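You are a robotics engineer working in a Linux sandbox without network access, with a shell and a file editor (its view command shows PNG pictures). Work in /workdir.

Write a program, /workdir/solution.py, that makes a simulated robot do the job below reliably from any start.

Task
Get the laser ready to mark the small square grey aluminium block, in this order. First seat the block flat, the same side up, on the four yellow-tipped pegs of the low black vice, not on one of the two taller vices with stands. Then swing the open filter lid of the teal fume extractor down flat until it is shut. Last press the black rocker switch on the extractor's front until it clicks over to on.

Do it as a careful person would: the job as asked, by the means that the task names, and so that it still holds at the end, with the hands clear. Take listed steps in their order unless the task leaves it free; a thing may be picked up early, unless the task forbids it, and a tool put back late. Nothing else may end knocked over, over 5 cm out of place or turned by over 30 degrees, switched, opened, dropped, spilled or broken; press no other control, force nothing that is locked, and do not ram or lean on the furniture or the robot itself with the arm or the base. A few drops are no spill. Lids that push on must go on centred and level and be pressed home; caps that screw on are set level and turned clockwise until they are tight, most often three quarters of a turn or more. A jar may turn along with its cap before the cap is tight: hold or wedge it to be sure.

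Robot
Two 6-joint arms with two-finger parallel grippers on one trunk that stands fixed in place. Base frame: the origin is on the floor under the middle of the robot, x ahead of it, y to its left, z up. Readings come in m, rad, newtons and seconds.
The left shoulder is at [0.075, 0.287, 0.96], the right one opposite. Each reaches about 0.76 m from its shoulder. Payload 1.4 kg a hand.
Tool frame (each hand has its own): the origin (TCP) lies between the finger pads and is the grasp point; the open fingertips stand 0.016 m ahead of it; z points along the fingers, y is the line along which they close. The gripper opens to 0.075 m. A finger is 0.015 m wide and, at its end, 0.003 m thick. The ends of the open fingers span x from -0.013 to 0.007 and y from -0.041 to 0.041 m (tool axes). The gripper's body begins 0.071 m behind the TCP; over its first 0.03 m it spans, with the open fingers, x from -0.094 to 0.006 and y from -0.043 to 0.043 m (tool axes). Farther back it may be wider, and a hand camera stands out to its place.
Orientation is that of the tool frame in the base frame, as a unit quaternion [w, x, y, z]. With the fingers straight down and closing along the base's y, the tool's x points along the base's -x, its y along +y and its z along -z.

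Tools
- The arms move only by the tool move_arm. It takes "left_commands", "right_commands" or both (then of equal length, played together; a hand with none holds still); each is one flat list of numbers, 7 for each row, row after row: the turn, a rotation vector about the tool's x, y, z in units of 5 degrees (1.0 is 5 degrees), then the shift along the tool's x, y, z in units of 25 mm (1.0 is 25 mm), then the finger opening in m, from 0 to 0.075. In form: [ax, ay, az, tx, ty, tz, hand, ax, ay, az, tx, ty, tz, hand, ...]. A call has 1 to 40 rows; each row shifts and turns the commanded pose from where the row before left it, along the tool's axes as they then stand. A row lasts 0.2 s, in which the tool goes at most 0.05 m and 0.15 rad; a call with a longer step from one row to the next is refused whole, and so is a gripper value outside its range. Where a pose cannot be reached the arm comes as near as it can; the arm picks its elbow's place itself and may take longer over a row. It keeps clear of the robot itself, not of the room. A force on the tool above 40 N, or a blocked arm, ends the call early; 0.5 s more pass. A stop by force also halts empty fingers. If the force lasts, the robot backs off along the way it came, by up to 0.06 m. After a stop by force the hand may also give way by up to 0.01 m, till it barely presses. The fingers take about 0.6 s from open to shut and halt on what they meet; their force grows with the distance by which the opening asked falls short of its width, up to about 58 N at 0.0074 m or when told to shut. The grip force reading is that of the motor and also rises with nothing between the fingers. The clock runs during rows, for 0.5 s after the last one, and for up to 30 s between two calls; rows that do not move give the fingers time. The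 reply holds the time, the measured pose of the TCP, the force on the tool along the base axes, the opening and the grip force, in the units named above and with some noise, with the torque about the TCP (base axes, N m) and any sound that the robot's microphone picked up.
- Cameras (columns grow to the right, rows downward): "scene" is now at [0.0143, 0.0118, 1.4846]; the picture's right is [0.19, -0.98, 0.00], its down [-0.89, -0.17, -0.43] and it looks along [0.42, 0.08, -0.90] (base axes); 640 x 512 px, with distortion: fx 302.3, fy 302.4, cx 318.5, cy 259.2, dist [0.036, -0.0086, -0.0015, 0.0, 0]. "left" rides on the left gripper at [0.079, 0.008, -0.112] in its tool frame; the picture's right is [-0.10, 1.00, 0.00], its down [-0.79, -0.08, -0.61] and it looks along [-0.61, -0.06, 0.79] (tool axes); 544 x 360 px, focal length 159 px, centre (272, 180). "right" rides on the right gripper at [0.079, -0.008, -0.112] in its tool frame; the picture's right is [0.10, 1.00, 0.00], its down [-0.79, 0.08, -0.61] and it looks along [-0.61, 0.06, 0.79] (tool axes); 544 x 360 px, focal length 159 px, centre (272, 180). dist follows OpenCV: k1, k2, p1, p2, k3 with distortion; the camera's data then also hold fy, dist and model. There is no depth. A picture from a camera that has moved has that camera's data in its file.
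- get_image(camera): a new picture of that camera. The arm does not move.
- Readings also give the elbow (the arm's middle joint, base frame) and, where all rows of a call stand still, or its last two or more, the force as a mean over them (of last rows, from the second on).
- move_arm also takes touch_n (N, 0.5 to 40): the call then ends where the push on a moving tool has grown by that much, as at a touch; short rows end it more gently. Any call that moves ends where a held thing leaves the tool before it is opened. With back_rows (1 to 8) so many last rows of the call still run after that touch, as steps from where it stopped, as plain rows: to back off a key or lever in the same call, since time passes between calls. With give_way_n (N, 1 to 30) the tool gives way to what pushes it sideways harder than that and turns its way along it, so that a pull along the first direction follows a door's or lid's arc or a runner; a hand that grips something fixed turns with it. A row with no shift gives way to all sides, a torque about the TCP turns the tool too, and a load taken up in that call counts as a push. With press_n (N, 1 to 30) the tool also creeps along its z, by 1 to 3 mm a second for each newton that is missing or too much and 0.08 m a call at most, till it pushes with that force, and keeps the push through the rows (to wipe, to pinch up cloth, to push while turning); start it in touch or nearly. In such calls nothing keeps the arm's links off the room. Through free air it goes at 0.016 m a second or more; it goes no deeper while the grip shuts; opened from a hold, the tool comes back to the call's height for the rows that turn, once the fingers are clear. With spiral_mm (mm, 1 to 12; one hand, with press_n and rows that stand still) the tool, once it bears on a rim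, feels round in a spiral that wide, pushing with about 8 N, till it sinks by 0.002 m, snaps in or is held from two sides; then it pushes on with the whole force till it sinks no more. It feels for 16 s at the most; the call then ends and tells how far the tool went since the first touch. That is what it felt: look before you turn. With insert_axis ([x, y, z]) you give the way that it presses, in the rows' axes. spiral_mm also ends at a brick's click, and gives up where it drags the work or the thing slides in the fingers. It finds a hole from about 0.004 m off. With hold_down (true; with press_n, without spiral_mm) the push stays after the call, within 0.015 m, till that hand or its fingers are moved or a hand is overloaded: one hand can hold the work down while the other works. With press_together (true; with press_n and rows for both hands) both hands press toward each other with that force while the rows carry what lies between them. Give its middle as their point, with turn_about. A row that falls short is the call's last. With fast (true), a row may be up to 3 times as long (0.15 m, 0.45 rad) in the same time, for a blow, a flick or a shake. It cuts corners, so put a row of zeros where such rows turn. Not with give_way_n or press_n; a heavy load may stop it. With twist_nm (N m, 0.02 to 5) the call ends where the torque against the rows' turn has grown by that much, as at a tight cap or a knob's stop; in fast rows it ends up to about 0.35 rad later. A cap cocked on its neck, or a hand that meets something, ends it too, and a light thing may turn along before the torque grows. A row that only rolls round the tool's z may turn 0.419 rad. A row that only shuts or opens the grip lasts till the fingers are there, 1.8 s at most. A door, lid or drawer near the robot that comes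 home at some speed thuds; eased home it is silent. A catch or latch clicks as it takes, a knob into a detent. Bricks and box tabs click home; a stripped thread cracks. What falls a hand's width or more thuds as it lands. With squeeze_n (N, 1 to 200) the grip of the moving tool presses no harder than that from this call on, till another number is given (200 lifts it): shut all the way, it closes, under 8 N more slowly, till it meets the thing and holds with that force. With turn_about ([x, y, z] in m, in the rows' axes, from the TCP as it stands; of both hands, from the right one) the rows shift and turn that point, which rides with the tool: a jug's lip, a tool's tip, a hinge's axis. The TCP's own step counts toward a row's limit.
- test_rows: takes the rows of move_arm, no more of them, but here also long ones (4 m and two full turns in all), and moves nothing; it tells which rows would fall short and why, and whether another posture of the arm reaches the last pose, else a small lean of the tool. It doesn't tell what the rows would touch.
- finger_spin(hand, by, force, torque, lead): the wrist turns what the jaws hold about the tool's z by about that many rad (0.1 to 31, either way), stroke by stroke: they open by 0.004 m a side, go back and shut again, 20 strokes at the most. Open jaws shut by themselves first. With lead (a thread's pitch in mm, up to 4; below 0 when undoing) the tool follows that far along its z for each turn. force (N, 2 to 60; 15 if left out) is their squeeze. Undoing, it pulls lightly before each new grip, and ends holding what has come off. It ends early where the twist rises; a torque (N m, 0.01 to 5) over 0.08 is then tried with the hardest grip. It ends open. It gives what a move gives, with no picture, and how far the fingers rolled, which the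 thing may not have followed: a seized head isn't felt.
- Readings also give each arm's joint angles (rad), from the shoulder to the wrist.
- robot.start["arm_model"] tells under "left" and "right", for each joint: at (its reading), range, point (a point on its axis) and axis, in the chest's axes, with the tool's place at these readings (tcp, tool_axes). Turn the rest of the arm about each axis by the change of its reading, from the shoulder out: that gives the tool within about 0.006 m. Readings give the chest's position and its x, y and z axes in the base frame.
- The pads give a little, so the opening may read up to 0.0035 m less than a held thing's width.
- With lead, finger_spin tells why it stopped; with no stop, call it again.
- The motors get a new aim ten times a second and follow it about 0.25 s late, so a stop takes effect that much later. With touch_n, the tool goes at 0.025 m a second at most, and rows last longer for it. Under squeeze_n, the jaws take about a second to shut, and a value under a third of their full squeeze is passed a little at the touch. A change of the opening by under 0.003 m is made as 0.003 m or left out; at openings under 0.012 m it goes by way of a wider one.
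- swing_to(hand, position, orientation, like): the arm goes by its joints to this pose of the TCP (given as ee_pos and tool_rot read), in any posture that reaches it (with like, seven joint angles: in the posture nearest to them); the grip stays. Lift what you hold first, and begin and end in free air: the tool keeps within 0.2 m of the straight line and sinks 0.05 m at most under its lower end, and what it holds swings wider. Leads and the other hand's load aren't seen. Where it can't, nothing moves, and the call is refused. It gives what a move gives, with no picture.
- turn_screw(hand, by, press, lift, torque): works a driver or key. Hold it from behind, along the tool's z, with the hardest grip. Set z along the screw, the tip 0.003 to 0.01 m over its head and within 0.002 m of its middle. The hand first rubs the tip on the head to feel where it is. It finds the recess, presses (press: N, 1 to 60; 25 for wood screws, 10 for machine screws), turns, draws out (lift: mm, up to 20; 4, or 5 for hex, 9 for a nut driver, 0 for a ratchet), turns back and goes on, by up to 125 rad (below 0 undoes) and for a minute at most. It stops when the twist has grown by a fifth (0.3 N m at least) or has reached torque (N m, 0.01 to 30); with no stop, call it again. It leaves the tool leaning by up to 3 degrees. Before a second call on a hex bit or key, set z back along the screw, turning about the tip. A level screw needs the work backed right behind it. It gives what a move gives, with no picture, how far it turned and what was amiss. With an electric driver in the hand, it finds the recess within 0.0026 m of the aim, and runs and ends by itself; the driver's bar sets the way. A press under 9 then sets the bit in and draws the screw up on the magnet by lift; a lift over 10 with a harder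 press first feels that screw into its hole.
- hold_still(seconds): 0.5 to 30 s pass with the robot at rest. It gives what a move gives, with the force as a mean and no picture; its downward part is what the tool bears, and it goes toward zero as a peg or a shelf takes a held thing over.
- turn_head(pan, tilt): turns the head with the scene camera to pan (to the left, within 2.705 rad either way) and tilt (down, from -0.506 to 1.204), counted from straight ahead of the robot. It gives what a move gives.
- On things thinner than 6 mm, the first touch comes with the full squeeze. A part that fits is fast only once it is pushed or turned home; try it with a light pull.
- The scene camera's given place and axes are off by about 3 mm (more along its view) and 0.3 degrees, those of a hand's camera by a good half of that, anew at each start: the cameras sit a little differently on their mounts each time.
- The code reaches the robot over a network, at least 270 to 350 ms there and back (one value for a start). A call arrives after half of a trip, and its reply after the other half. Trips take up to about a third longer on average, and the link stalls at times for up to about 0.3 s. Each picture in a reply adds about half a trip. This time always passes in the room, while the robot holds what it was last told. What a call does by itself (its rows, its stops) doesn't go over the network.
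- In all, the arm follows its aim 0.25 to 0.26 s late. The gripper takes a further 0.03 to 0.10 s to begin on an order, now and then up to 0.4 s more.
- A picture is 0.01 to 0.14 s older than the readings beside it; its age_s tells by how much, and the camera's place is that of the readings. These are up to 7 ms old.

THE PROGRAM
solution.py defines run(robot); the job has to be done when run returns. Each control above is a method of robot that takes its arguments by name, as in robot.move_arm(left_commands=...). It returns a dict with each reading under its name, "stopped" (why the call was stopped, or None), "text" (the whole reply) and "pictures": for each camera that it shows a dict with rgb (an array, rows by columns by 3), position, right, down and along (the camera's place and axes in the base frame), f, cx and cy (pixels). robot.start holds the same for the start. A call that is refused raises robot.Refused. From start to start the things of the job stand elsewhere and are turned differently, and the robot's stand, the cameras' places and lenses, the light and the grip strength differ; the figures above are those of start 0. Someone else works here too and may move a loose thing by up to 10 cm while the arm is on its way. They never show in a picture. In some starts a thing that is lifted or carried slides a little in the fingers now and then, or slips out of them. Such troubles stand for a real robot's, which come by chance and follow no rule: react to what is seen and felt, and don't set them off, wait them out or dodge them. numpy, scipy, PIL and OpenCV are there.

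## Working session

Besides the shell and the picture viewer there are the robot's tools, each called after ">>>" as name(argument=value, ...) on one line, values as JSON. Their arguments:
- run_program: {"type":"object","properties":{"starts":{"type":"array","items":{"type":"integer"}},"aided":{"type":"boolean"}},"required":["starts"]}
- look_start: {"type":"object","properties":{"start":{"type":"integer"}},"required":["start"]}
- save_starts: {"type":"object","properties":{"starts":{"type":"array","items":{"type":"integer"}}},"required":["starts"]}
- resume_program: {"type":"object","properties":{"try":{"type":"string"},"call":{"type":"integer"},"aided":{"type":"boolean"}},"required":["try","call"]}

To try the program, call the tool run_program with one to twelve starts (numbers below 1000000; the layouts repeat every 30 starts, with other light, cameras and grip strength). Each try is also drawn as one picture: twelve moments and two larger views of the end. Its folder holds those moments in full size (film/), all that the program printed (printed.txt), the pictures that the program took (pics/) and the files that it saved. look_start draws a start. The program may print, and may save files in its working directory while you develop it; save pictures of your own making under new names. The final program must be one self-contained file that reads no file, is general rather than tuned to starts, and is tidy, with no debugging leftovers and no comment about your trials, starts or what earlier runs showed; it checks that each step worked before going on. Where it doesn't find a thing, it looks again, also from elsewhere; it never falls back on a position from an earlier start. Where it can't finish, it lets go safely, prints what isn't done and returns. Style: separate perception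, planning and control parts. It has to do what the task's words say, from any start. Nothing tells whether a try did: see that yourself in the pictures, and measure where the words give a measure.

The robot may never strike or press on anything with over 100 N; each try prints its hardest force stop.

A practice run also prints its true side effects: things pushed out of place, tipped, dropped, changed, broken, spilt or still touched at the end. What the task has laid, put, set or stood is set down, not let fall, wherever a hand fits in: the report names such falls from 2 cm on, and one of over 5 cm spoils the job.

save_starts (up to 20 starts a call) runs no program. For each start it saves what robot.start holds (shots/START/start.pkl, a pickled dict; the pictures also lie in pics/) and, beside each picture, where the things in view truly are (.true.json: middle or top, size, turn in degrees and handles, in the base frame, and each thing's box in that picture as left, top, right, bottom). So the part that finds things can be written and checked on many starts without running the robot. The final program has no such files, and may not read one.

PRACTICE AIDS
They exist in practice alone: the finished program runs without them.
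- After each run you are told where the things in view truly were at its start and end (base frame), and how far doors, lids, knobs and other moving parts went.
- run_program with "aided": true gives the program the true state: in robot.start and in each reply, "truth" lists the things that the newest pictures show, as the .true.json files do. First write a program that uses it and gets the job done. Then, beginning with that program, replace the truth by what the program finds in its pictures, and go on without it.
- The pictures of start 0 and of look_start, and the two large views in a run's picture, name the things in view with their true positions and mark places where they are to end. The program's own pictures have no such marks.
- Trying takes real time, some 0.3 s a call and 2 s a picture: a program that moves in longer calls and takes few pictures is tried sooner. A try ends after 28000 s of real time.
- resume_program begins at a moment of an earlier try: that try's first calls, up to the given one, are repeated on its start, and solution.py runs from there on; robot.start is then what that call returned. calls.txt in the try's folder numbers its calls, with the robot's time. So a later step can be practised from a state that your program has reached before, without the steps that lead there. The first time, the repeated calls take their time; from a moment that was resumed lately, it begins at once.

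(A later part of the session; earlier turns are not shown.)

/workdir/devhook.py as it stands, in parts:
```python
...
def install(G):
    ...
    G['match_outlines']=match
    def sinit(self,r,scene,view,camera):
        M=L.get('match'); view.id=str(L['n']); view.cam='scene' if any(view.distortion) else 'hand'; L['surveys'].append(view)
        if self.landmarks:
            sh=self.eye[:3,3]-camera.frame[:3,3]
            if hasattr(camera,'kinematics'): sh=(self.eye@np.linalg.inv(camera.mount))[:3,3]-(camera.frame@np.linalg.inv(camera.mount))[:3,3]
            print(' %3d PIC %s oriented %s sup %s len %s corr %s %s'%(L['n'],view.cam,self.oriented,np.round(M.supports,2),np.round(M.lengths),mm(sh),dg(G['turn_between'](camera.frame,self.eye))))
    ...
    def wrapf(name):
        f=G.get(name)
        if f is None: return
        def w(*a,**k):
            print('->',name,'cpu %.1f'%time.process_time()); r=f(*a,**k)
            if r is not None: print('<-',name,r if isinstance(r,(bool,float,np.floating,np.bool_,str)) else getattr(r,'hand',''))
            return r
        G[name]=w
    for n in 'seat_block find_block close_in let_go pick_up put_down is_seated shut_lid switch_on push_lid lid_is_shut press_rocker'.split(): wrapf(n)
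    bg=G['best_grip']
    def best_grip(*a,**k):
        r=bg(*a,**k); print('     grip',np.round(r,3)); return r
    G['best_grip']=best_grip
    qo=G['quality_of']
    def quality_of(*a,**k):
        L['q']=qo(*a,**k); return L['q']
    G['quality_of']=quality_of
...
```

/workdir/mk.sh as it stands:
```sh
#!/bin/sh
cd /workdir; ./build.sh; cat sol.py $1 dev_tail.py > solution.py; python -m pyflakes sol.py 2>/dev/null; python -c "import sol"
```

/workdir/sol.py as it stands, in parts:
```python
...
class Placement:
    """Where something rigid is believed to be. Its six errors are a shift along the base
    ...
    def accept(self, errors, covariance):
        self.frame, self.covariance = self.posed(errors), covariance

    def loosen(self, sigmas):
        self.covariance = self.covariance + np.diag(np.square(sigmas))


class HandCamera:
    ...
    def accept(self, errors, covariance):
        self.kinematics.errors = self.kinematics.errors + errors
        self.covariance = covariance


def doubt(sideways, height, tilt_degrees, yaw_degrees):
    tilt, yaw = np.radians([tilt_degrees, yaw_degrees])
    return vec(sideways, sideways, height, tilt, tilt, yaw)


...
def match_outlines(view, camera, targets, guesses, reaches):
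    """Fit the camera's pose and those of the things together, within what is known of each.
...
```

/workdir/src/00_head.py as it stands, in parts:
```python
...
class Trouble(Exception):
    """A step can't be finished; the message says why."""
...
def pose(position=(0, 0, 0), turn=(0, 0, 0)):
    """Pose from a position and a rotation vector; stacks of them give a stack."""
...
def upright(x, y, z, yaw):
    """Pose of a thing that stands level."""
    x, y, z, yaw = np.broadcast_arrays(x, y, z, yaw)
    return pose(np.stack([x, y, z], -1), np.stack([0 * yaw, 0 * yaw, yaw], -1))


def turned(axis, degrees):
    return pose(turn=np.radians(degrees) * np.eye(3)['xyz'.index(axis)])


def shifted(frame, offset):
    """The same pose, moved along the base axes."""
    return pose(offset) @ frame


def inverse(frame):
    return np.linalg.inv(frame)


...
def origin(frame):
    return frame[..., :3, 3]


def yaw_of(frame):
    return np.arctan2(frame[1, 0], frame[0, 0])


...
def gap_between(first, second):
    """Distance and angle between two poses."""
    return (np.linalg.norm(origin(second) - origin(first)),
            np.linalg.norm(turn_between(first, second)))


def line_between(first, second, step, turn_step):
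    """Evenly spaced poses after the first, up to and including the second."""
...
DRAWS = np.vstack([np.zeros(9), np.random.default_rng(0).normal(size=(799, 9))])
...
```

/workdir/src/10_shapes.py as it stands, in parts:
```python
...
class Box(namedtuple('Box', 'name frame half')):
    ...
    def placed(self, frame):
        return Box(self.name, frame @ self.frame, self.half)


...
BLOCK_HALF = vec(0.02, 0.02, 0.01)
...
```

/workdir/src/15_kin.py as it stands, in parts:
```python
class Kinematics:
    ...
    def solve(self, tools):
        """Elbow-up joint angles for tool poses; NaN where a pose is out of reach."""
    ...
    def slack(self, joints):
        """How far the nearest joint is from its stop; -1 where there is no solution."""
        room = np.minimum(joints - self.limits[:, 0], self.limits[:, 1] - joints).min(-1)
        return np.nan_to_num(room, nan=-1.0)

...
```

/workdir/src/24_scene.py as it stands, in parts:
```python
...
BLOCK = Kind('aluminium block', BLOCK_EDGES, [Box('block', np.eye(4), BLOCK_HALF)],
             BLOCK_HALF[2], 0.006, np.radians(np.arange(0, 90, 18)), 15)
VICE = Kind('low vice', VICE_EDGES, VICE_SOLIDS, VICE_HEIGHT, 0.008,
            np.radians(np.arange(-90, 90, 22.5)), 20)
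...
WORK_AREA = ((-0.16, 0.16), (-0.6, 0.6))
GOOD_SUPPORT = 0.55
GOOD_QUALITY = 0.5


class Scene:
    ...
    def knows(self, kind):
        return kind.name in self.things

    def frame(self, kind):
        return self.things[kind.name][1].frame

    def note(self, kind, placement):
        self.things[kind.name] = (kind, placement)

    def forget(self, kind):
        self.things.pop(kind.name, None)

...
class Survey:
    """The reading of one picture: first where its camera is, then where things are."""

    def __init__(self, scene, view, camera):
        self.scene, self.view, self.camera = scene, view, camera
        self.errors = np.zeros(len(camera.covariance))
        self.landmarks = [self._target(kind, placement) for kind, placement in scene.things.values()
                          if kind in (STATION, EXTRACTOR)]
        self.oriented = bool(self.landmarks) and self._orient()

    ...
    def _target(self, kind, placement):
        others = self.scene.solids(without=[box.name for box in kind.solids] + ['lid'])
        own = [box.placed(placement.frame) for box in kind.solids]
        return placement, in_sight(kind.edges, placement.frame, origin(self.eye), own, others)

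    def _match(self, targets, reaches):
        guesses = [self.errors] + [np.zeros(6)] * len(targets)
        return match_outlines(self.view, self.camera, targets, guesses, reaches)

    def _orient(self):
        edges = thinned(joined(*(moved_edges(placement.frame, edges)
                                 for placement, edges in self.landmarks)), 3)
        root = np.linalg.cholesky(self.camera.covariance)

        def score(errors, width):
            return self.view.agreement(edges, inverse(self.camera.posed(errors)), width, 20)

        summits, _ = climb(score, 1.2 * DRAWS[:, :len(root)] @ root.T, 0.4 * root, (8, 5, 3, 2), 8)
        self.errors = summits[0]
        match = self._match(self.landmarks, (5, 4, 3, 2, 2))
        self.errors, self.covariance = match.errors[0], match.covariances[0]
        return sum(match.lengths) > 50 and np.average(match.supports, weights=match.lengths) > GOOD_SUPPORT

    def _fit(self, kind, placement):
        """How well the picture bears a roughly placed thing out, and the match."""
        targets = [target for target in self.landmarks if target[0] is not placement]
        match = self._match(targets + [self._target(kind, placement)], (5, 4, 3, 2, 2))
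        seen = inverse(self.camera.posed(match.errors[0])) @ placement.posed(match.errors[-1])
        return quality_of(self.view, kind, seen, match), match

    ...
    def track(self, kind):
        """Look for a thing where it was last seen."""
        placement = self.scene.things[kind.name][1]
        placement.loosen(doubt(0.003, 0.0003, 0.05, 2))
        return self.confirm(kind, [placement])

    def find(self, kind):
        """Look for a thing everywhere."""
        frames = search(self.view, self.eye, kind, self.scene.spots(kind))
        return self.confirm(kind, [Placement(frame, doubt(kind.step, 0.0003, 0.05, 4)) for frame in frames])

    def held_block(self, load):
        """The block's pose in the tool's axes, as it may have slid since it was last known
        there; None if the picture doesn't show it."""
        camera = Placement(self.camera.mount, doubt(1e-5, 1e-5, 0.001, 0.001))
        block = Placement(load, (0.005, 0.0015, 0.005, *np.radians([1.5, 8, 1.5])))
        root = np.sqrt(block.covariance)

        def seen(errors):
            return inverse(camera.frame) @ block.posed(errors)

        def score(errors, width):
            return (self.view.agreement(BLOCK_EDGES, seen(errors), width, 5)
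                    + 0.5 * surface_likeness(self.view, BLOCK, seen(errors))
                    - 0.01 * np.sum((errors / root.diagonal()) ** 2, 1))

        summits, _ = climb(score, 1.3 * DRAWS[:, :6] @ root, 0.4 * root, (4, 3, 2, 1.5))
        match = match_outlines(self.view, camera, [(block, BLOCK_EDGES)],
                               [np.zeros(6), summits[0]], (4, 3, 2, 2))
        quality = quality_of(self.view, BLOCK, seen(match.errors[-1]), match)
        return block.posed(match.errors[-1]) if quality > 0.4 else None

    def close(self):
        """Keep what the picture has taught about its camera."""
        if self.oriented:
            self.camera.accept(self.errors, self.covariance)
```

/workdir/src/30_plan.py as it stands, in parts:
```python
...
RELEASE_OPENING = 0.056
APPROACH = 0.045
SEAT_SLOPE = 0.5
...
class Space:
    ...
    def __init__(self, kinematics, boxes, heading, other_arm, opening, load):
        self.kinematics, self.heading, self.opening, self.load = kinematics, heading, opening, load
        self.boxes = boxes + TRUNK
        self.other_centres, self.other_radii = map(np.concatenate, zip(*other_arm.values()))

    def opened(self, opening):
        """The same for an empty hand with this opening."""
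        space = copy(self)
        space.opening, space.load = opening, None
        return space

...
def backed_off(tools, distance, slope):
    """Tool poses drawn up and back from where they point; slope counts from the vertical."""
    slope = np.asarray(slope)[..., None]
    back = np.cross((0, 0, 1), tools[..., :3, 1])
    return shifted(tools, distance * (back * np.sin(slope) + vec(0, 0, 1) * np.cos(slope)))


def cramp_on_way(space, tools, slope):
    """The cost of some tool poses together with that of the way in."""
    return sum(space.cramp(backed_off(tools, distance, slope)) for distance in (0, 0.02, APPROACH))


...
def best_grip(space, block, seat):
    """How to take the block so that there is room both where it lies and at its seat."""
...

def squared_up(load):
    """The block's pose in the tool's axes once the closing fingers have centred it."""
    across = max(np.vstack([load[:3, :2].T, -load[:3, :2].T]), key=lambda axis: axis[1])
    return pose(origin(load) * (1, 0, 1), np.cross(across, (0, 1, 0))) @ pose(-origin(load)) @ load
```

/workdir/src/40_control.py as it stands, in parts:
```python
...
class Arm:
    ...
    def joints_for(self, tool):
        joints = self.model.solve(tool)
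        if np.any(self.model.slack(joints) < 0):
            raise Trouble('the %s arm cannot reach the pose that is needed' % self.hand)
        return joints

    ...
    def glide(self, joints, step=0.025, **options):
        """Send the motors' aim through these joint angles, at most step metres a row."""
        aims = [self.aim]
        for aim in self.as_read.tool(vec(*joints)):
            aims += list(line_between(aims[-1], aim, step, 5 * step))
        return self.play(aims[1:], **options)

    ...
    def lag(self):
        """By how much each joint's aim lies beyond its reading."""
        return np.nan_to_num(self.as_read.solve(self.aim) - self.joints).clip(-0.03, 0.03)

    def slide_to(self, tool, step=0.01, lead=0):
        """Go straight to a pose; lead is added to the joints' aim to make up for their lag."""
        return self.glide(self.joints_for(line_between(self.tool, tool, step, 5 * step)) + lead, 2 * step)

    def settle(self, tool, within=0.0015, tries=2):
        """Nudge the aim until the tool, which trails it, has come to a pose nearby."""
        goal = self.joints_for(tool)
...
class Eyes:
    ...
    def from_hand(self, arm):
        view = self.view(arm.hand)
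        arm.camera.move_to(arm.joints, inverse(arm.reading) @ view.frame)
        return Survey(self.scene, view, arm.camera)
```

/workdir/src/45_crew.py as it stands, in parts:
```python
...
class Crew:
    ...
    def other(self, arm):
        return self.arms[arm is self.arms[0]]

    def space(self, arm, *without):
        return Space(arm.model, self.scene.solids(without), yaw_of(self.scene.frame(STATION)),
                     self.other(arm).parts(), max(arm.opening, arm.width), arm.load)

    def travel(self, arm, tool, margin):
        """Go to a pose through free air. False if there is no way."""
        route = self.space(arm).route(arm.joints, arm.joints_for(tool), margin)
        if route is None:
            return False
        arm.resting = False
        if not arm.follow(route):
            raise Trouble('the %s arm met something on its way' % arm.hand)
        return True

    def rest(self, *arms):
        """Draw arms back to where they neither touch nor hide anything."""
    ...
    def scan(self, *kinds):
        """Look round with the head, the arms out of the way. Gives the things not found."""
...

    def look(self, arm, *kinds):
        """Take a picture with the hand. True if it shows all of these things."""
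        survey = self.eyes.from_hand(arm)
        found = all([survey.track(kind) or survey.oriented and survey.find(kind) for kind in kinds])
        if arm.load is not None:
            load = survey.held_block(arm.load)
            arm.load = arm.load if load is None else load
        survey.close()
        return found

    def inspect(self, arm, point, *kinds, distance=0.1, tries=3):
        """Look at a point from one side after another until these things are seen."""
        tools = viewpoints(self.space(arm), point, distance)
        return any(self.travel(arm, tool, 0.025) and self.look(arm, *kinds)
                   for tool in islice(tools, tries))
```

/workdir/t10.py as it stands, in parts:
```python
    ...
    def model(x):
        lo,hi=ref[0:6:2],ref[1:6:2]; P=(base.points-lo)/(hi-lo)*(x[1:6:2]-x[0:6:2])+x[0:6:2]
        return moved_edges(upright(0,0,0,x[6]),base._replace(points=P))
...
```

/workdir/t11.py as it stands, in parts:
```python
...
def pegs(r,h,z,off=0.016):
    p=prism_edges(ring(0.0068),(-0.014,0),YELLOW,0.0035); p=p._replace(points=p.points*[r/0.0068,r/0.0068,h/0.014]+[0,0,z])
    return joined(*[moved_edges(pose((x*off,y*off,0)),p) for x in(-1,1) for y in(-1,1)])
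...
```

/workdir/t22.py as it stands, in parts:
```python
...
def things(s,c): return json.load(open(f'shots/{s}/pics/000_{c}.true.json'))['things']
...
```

View /workdir/v/m.png

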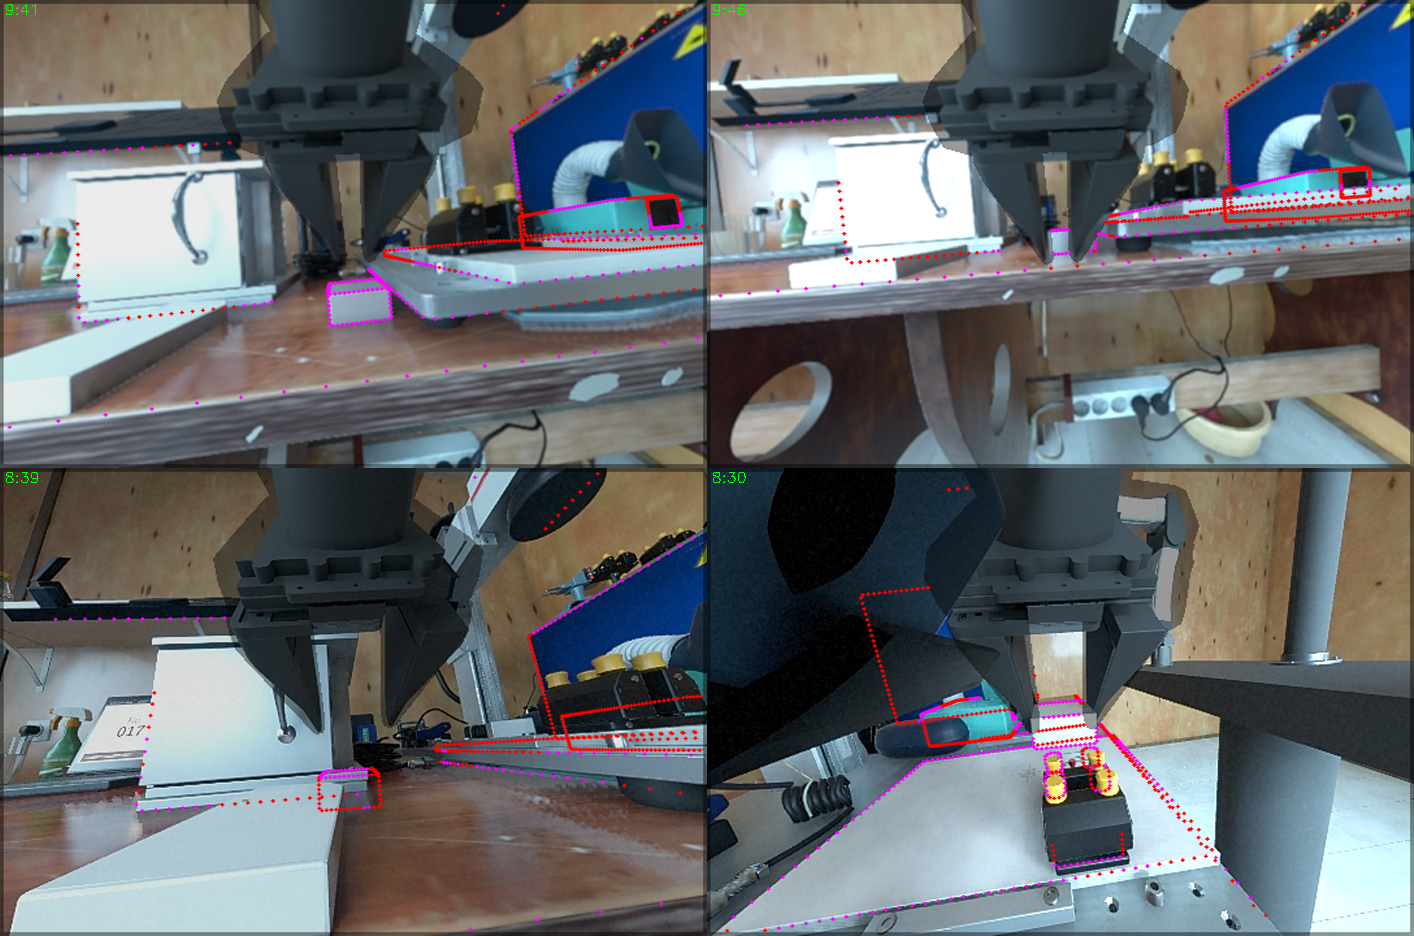

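```bash
cd /workdir; python - <<'E'
p='src/24_scene.py'; s=open(p).read()
s=s.replace("GOOD_SUPPORT = 0.55","GOOD_SUPPORT = 0.4")
s=s.replace("""        self.errors = summits[0]
        match = self._match(self.landmarks, (5, 4, 3, 2, 2))
        self.errors, self.covariance = match.errors[0], match.covariances[0]
        return sum(match.lengths) > 50 and np.average(match.supports, weights=match.lengths) > GOOD_SUPPORT
""","""        guesses = [summits[0]] + [np.zeros(6)] * len(self.landmarks)
        match = match_outlines(self.view, self.camera, self.landmarks, guesses, REACHES)
        if np.dot(match.supports, match.lengths) < GOOD_SUPPORT * (sum(match.lengths) + 20):
            self.landmarks = []
            return False
        self.errors, self.covariance = match.errors[0], match.covariances[0]
        return True
""")
s=s.replace("""    def _match(self, targets, reaches):
        guesses = [self.errors] + [np.zeros(6)] * len(targets)
        return match_outlines(self.view, self.camera, targets, guesses, reaches)

""","")
s=s.replace("""        match = self._match(targets + [self._target(kind, placement)], (5, 4, 3, 2, 2))
""","""        targets.append(self._target(kind, placement))
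        guesses = [self.errors] + [np.zeros(6)] * len(targets)
        match = match_outlines(self.view, self.camera, targets, guesses, REACHES)
""")
s=s.replace("GOOD_QUALITY = 0.5","GOOD_QUALITY = 0.5\nREACHES = (5, 4, 3, 2, 2)")
s=s.replace("        self.errors = np.zeros(len(camera.covariance))\n","        self.errors, self.covariance = np.zeros(len(camera.covariance)), camera.covariance\n")
s=s.replace("""        if self.oriented:
            self.camera.accept(self.errors, self.covariance)""","""        self.camera.accept(self.errors, self.covariance)""")
s=s.replace("placement.loosen(doubt(0.003, 0.0003, 0.05, 2))","placement.loosen(doubt(0.001, 0.0001, 0.05, 1))")
s=s.replace("block = Placement(load, (0.005, 0.0015, 0.005, *np.radians([1.5, 8, 1.5])))","block = Placement(load, (0.003, 0.0015, 0.003, *np.radians([1.5, 5, 1.5])))")
s=s.replace("if quality > 0.4 else None","if quality > GOOD_QUALITY else None").replace("1.3 * DRAWS[:, :6] @ root","1.8 * DRAWS[:, :6] @ root")
open(p,'w').write(s)
p='src/45_crew.py'; s=open(p).read()
a=s.index("    def look("); b=s.index("    def inspect(")
s=s[:a]+'''    def look(self, arm, *kinds):
        """Take a picture with the hand. True if it shows all of these things."""
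        survey = self.eyes.from_hand(arm)
        found = all([survey.track(kind) or survey.oriented and survey.find(kind) for kind in kinds])
        if arm.load is not None:
            arm.load = survey.held_block(arm.load)
        survey.close()
        return found

'''+s[b:]
s=s.replace('''        route = self.space(arm).route(arm.joints, arm.joints_for(tool), margin)
        if route is None:
            return False
''','''        goal = arm.model.solve(tool)
        route = arm.model.slack(goal) > 0 and self.space(arm).route(arm.joints, goal, margin)
        if not route:
            return False
''')
open(p,'w').write(s)
p='src/24_scene.py'; s=open(p).read()
s=s.replace("if quality > GOOD_QUALITY else None","if quality > GOOD_QUALITY else load").replace("""as it may have slid since it was last known
        there; None if the picture doesn't show it.""","""as it may have slid since it was last known
        there. It stays as given if the picture doesn't show it.""")
s=s.replace('''    def __init__(self, scene, view, camera):
        self.scene, self.view, self.camera = scene, view, camera
''','''    def __init__(self, scene, view, camera, carried=()):
        self.scene, self.view, self.camera, self.carried = scene, view, camera, list(carried)
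''').replace("origin(self.eye), own, others)","origin(self.eye), own, others + self.carried)")
open(p,'w').write(s)
p='src/40_control.py'; s=open(p).read()
s=s.replace("        return Survey(self.scene, view, arm.camera)","""        carried = [box.placed(arm.tool @ arm.load) for box in BLOCK.solids if arm.load is not None]
        return Survey(self.scene, view, arm.camera, carried)""")
s=s.replace('''        """Go straight to a pose; lead is added to the joints' aim to make up for their lag."""
        return self.glide(self.joints_for(line_between(self.tool, tool, step, 5 * step)) + lead, 2 * step)
''','''        """Go straight to a pose; lead is added to the joints' aim to make up for their lag.
        Gives the distance by which the tool has missed the pose."""
        self.glide(self.joints_for(line_between(self.tool, tool, step, 5 * step)) + lead, 2 * step)
        return gap_between(self.tool, tool)[0]
''')
open(p,'w').write(s)
p='src/30_plan.py'; s=open(p).read()
s=s.replace('''def squared_up(''','''def aligned(frame, like):
    """A square thing's frame, turned by quarter turns to lie nearest to another."""
    return frame @ turned('z', 90 * round((yaw_of(like) - yaw_of(frame)) / (np.pi / 2)))


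def squared_up(''')
open(p,'w').write(s)
E
cat > src/50_block.py <<'E'


# =============================================================================
# Step 1: the block
# =============================================================================

def seat_of(scene):
    return scene.frame(VICE) @ pose((0, 0, BLOCK_HALF[2]))


def lies_at(block, wanted, within, degrees):
    distance, angle = gap_between(aligned(block, wanted), wanted)
    return distance < within and angle < np.radians(degrees)


def holds_block(arm):
    return abs(arm.width - 2 * BLOCK_HALF[0]) < 0.004


def plan_grip(crew, arm):
    return best_grip(crew.space(arm, 'block'), crew.scene.frame(BLOCK), seat_of(crew.scene))


def find_block(crew):
    """Get a close look at the block, wherever it now lies. Gives the arm that suits it."""
    scene = crew.scene
    for _ in range(5):
        if scene.knows(BLOCK) or not crew.scan(BLOCK):
            expected = scene.frame(BLOCK)
            arm = min(crew.arms, key=lambda arm: plan_grip(crew, arm).cost)
            crew.rest(crew.other(arm))
            if not crew.inspect(arm, origin(expected), BLOCK):
                scene.forget(BLOCK)
            elif lies_at(scene.frame(BLOCK), expected, 0.015, 46):
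                return arm
    raise Trouble('could not find the aluminium block')


def close_in(crew, arm, grip):
    """Bring the open fingers round the block, by sight. False if it isn't where it was."""
    planned = crew.scene.frame(BLOCK)

    def sighted_tool():
        if crew.look(arm, BLOCK) and lies_at(crew.scene.frame(BLOCK), planned, 0.008, 10):
            return aligned(crew.scene.frame(BLOCK), planned) @ grip.tool

    tool = sighted_tool()
    if tool is None:
        return False
    arm.slide_to(backed_off(tool, 0.021, grip.slope), 0.006)
    arm.settle(backed_off(tool, 0.021, grip.slope))
    tool = sighted_tool()
    if tool is None:
        return False
    arm.settle(backed_off(tool, 0.021, grip.slope), 0.001, 3)
    if arm.slide_to(tool, 0.004, arm.lag()) > 0.005:
        # A fingertip stands on the rim of a narrow gap: feel for the gap to either side.
        for aside in (-0.003, 0.003, 0):
            arm.glide([arm.joints_for(tool @ pose((0, aside, 0)))] * 2, 0.002)
    return arm.settle(tool) < 0.005 and sighted_tool() is not None


def pick_up(crew, arm):
    """True if the block is in the hand and lifted."""
    grip = plan_grip(crew, arm)
    hover = backed_off(crew.scene.frame(BLOCK) @ grip.tool, APPROACH, grip.slope)
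    arm.opening = grip.opening
    if grip.cost > 100 or not crew.travel(arm, hover, 0.012):
        crew.scene.forget(BLOCK)
        return False
    if close_in(crew, arm, grip):
        arm.grip(0)
        if holds_block(arm):
            arm.load = squared_up(inverse(arm.tool) @ crew.scene.frame(BLOCK))
            crew.scene.forget(BLOCK)
        else:
            arm.grip(grip.opening)
    arm.slide_to(hover)
    return arm.load is not None


def lower_block(crew, arm):
    """Lower the block from above the vice, by sight. True if it then rests on the pegs."""
    for height in (0.005, -0.003):
        crew.look(arm, VICE)
        seat = aligned(seat_of(crew.scene), arm.tool @ arm.load)
        if not (holds_block(arm) and lies_at(arm.tool @ arm.load, seat, 0.03, 10)):
            return False
        tool = shifted(seat, (0, 0, height)) @ inverse(arm.load)
        arm.slide_to(tool, 0.004, arm.lag())
        if height > 0:
            arm.settle(tool)
    crew.look(arm, VICE)
    return holds_block(arm) and lies_at(arm.tool @ arm.load, seat_of(crew.scene), 0.005, 6)


def put_down(crew, arm):
    """Set the block on the pegs and let go, unless it gets lost on the way."""
    for _ in range(4):
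        if not holds_block(arm):
            arm.load, arm.opening = None, RELEASE_OPENING
            return
        tools = seat_of(crew.scene) @ upright(0, 0, 0, np.arange(4) * np.pi / 2) @ inverse(arm.load)
        tool = tools[cramp_on_way(crew.space(arm).opened(RELEASE_OPENING), tools, SEAT_SLOPE).argmin()]
        if not crew.travel(arm, shifted(tool, (0, 0, 0.016)), 0.012):
            break
        if lower_block(crew, arm):
            crew.scene.note(BLOCK, Placement(arm.tool @ arm.load, doubt(0.002, 0.002, 2, 2)))
            arm.grip(RELEASE_OPENING)
            arm.load = None
            arm.slide_to(backed_off(arm.tool, APPROACH, SEAT_SLOPE))
            return
    raise Trouble('the block could not be brought onto the pegs')


def seat_block(crew):
    for _ in range(8):
        arm = find_block(crew)
        if lies_at(crew.scene.frame(BLOCK), seat_of(crew.scene), 0.004, 8):
            return
        if pick_up(crew, arm):
            put_down(crew, arm)
    raise Trouble('the block could not be seated')
E
python - <<'E'
p='/workdir/devhook.py'; s=open(p).read()
s=s.replace("print('     grip',np.round(r,3))","print('     grip cost %.1f pitch %.0f op %.0f slope %.0f'%(r.cost,np.degrees(np.arccos(-r.tool[2,2])),r.opening*1000,np.degrees(r.slope)))")
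s=s.replace("let_go pick_up","lower_block pick_up").replace("def sinit(self,r,scene,view,camera):","def sinit(self,r,scene,view,camera,*a):").replace("        if self.landmarks:\n","        if scene.knows(G['STATION']):\n")
s=s.replace("        if r is not None:\n            B=","        if r is not load:\n            B=")
open(p,'w').write(s)
E
./mk.sh
```

```text
(no output)
```

>>> run_program(starts=[1], aided=true)

```text
start 1: the program ran to its end; ended at 73 s after 47 calls; force stops 0; side effects: none; picture: runs/010_start1/film.png
truly, at the start (base frame, m): aluminium block middle [0.449, 0.334, 0.76], turned -88.0 degrees; flat peg vice pegs top [0.47, 0.224, 0.824], turned -90.0 degrees; extractor filter lid middle [0.62, -0.251, 0.854], turned to 80.0 degrees (shut 0.0, open 88.0); extractor switch middle [0.576, -0.163, 0.804], turned to -12.0 degrees (shut -12.0, open 12.0); lens cap middle [0.522, 0.129, 1.09], turned -90.0 degrees; mouse menu button middle [0.483, -0.154, 0.775], slid to -0.0 (shut 0.0, open 0.001); mouse click button middle [0.486, -0.177, 0.775], slid to -0.0 (shut 0.0, open 0.001); wireless mouse middle [0.503, -0.164, 0.767], turned -83.0 degrees; wooden stick middle [0.489, -0.082, 0.753], turned -90.0 degrees; long hex key middle [0.504, -0.097, 0.752], turned -90.0 degrees; flat peg vice screw middle [0.47, 0.177, 0.802], turned to 0.0 degrees (shut 0.0, open 360.0); flat peg vice jaw middle [0.47, 0.204, 0.811], slid to -0.0 (shut -0.018, open 0.002); key strap middle [0.544, -0.297, 1.098]; short hex key middle [0.517, -0.102, 0.752], turned -90.0 degrees; flat peg vice middle [0.47, 0.222, 0.811], turned -90.0 degrees; laser key middle [0.522, -0.35, 1.113], turned to -0.0 degrees (shut 0.0, open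 90.0)
truly, at the end (base frame, m): aluminium block middle [0.473, 0.223, 0.848], turned -89.0 degrees; flat peg vice pegs top [0.47, 0.224, 0.824], turned -90.0 degrees; extractor filter lid middle [0.62, -0.251, 0.854], turned to 80.0 degrees (shut 0.0, open 88.0); extractor switch middle [0.576, -0.163, 0.804], turned to -12.0 degrees (shut -12.0, open 12.0); key strap middle [0.544, -0.297, 1.098]; laser key middle [0.522, -0.35, 1.113], turned to -0.0 degrees (shut 0.0, open 90.0); tray side clamp middle [0.541, 0.309, 0.976], slid to 0.0 (shut 0.0, open 0.064); emergency stop middle [0.519, -0.405, 1.116], slid to 0.0 (shut 0.0, open 0.007); white plastic block middle [0.431, 0.468, 0.757], turned -90.0 degrees; lens locker door middle [0.506, 0.517, 0.827], turned to 0.0 degrees (shut 0.0, open 100.0); spare key middle [0.581, -0.312, 1.174], turned -91.0 degrees; laptop tray middle [0.582, 0.512, 0.985], turned to -0.0 degrees (shut 0.0, open 40.0); flat peg vice middle [0.47, 0.222, 0.811], turned -90.0 degrees; laser source button middle [0.535, -0.464, 1.117], slid to -0.0 (shut 0.0, open 0.003); flat peg vice jaw middle [0.47, 0.204, 0.811], slid to 0.0 (shut -0.018, open 0.002); sheet clamp bar middle [0.578, -0.422, 1.166], turned -92.0 degrees
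truly, parts that move: extractor filter lid turns from 0 (shut) to 88 (open) degrees: 80 at the start, 80 to 80 on the way, 80 at the end; extractor switch turns from -12 (shut) to 12 (open) degrees: -12 at the start, -12 to -12 on the way, -12 at the end; mouse menu button slides from 0 (shut) to 1 (open) mm: -0 at the start, -0 to -0 on the way, -0 at the end; mouse click button slides from 0 (shut) to 1 (open) mm: -0 at the start, -0 to -0 on the way, -0 at the end; flat peg vice screw turns from 0 (shut) to 360 (open) degrees: 0 at the start, 0 to 0 on the way, -0 at the end; flat peg vice jaw slides from -18 (shut) to 2 (open) mm: -0 at the start, -0 to -0 on the way, 0 at the end; laser key turns from 0 (shut) to 90 (open) degrees: -0 at the start, -0 to -0 on the way, -0 at the end; tray side clamp slides from 0 (shut) to 64 (open) mm: 0 at the start, 0 to 0 on the way, 0 at the end
.5, -0.9, -4.3] w 39.0/59N
-> lower_block cpu 9.9
  36 PIC hand oriented True sup [0.77 0.72] len [173.  26.] corr [-0.8 -0.8 -0.3] [ 0.  -0.2 -0. ]
       ok  low vice q 0.84 sup 0.84 len 49 at [476.1 222.3 837.8] yaw 0.0 tilt 0.0 | off [ 6.1 -1.7] yaw 0.0 
       held q 0.80 sup 0.92 len 38 slid [-1.7  0.4 -1.7] [ 0.  -0.   0.1] sd [ 0.8  1.3 17.4] at [468.6 222.7 853. ] tilt 1.9 | off [ 5.6 -0.3  0. ]
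  37 l rows 2 tool [471.2 220.9 871.5] lag [-5.5  0.6 -7.2] [-0.1  1.8  0.3] F [-1.6, 0.6, -2.2] w 39.0/60N
  38 l rows 1 tool [474.3 219.7 872. ] lag [-2.8 -1.  -0.7] [ 0.3  0.7 -0. ] F [4.1, -0.9, 1.1] w 39.0/59N
  39 l rows 1 tool [471.6 221.7 866. ] lag [-1.8 -0.8  0.4] [ 0.3  0.4 -0.2] F [-2.8, -0.1, 0.4] w 39.0/58N
     settled [0.9 0.3 0.7] [ 0.  -0.3 -0.2]
  40 PIC hand oriented True sup [0.77 0.73] len [148.  27.] corr [ 0.6 -0.9  0.2] [-0.1 -0.1  0.1]
       ok  low vice q 0.72 sup 0.72 len 70 at [476.8 222.3 837.7] yaw -0.1 tilt 0.1 | off [ 6.8 -1.7] yaw -0.1 
       held q 0.76 sup 0.87 len 38 slid [ 1.3 -0.   0.3] [-0.1  0.1  0. ] sd [ 0.8  1.3 16.1] at [476.7 221.6 852.6] tilt 0.3 | off [ 5.7 -0.4  0.6]
  41 l rows 2 tool [474.4 221.5 861.9] lag [ 0.5 -0.7  4.4] [ 0.2 -0.2 -0.4] F [-1.1, -1.1, 3.1] w 39.0/59N
  42 PIC hand oriented True sup [0.73 0.73] len [144.  28.] corr [ 0.4 -0.2  0.5] [-0.  -0.   0.1]
       ok  low vice q 0.72 sup 0.72 len 62 at [477.  222.3 837.6] yaw 0.1 tilt 0.1 | off [ 7.  -1.7] yaw 0.1 
       held q 0.73 sup 0.82 len 38 slid [-0.3  0.1  1. ] [-0.  -0.2 -0.1] sd [ 0.9  1.4 16.3] at [480.4 222.3 848.4] tilt 0.8 | off [ 7.4 -0.7  0.4]
<- lower_block True
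  43 l rows 3 tool [474.5 221.8 861.3] lag [ 0.4 -0.5  3.1] [ 0.3 -0.1 -0.3] F [-1.2, -0.2, 1.6] w 56.2/0N
  44 l rows 5 tool [454.3 221.9 898.4] lag [ 1.5  0.1 -3. ] [0.1 0.2 0.3] F [2.9, -0.6, -0.8] w 56.2/0N
-> find_block cpu 10.7
     grip cost 1.0 pitch 45 op 66 slope 24
     grip cost 78.7 pitch 70 op 66 slope 57
-> inspect cpu 12.5
     route 1 room [11.3 45.8]
  45 l rows 4 tool [445.1 231.8 950.4] lag [ 2.1 -0.6 -0.7] [-0.3 -0.3 -0.4] F [4.4, -0.8, -0.9] w 56.2/0N
  46 PIC hand oriented True sup [0.84 0.71] len [238.  24.] corr [-0.7  1.1 -1.5] [ 0.   0.1 -0. ]
       ok  aluminium block q 0.63 sup 0.75 len 56 at [480.3 221.8 847.5] yaw 89.8 tilt 0.8 | off [ 7.3 -1.2] yaw -1.2 
<- inspect True
<- find_block left
     route 1 room [45.8 59.6]
  47 l rows 11 tool [323.9 395.3 995.8] lag [ 0.7 -0.4 -4.5] [0.1 0.5 0.5] F [0.1, -0.6, -2.1] w 56.2/0N
END cpu 12.8
```

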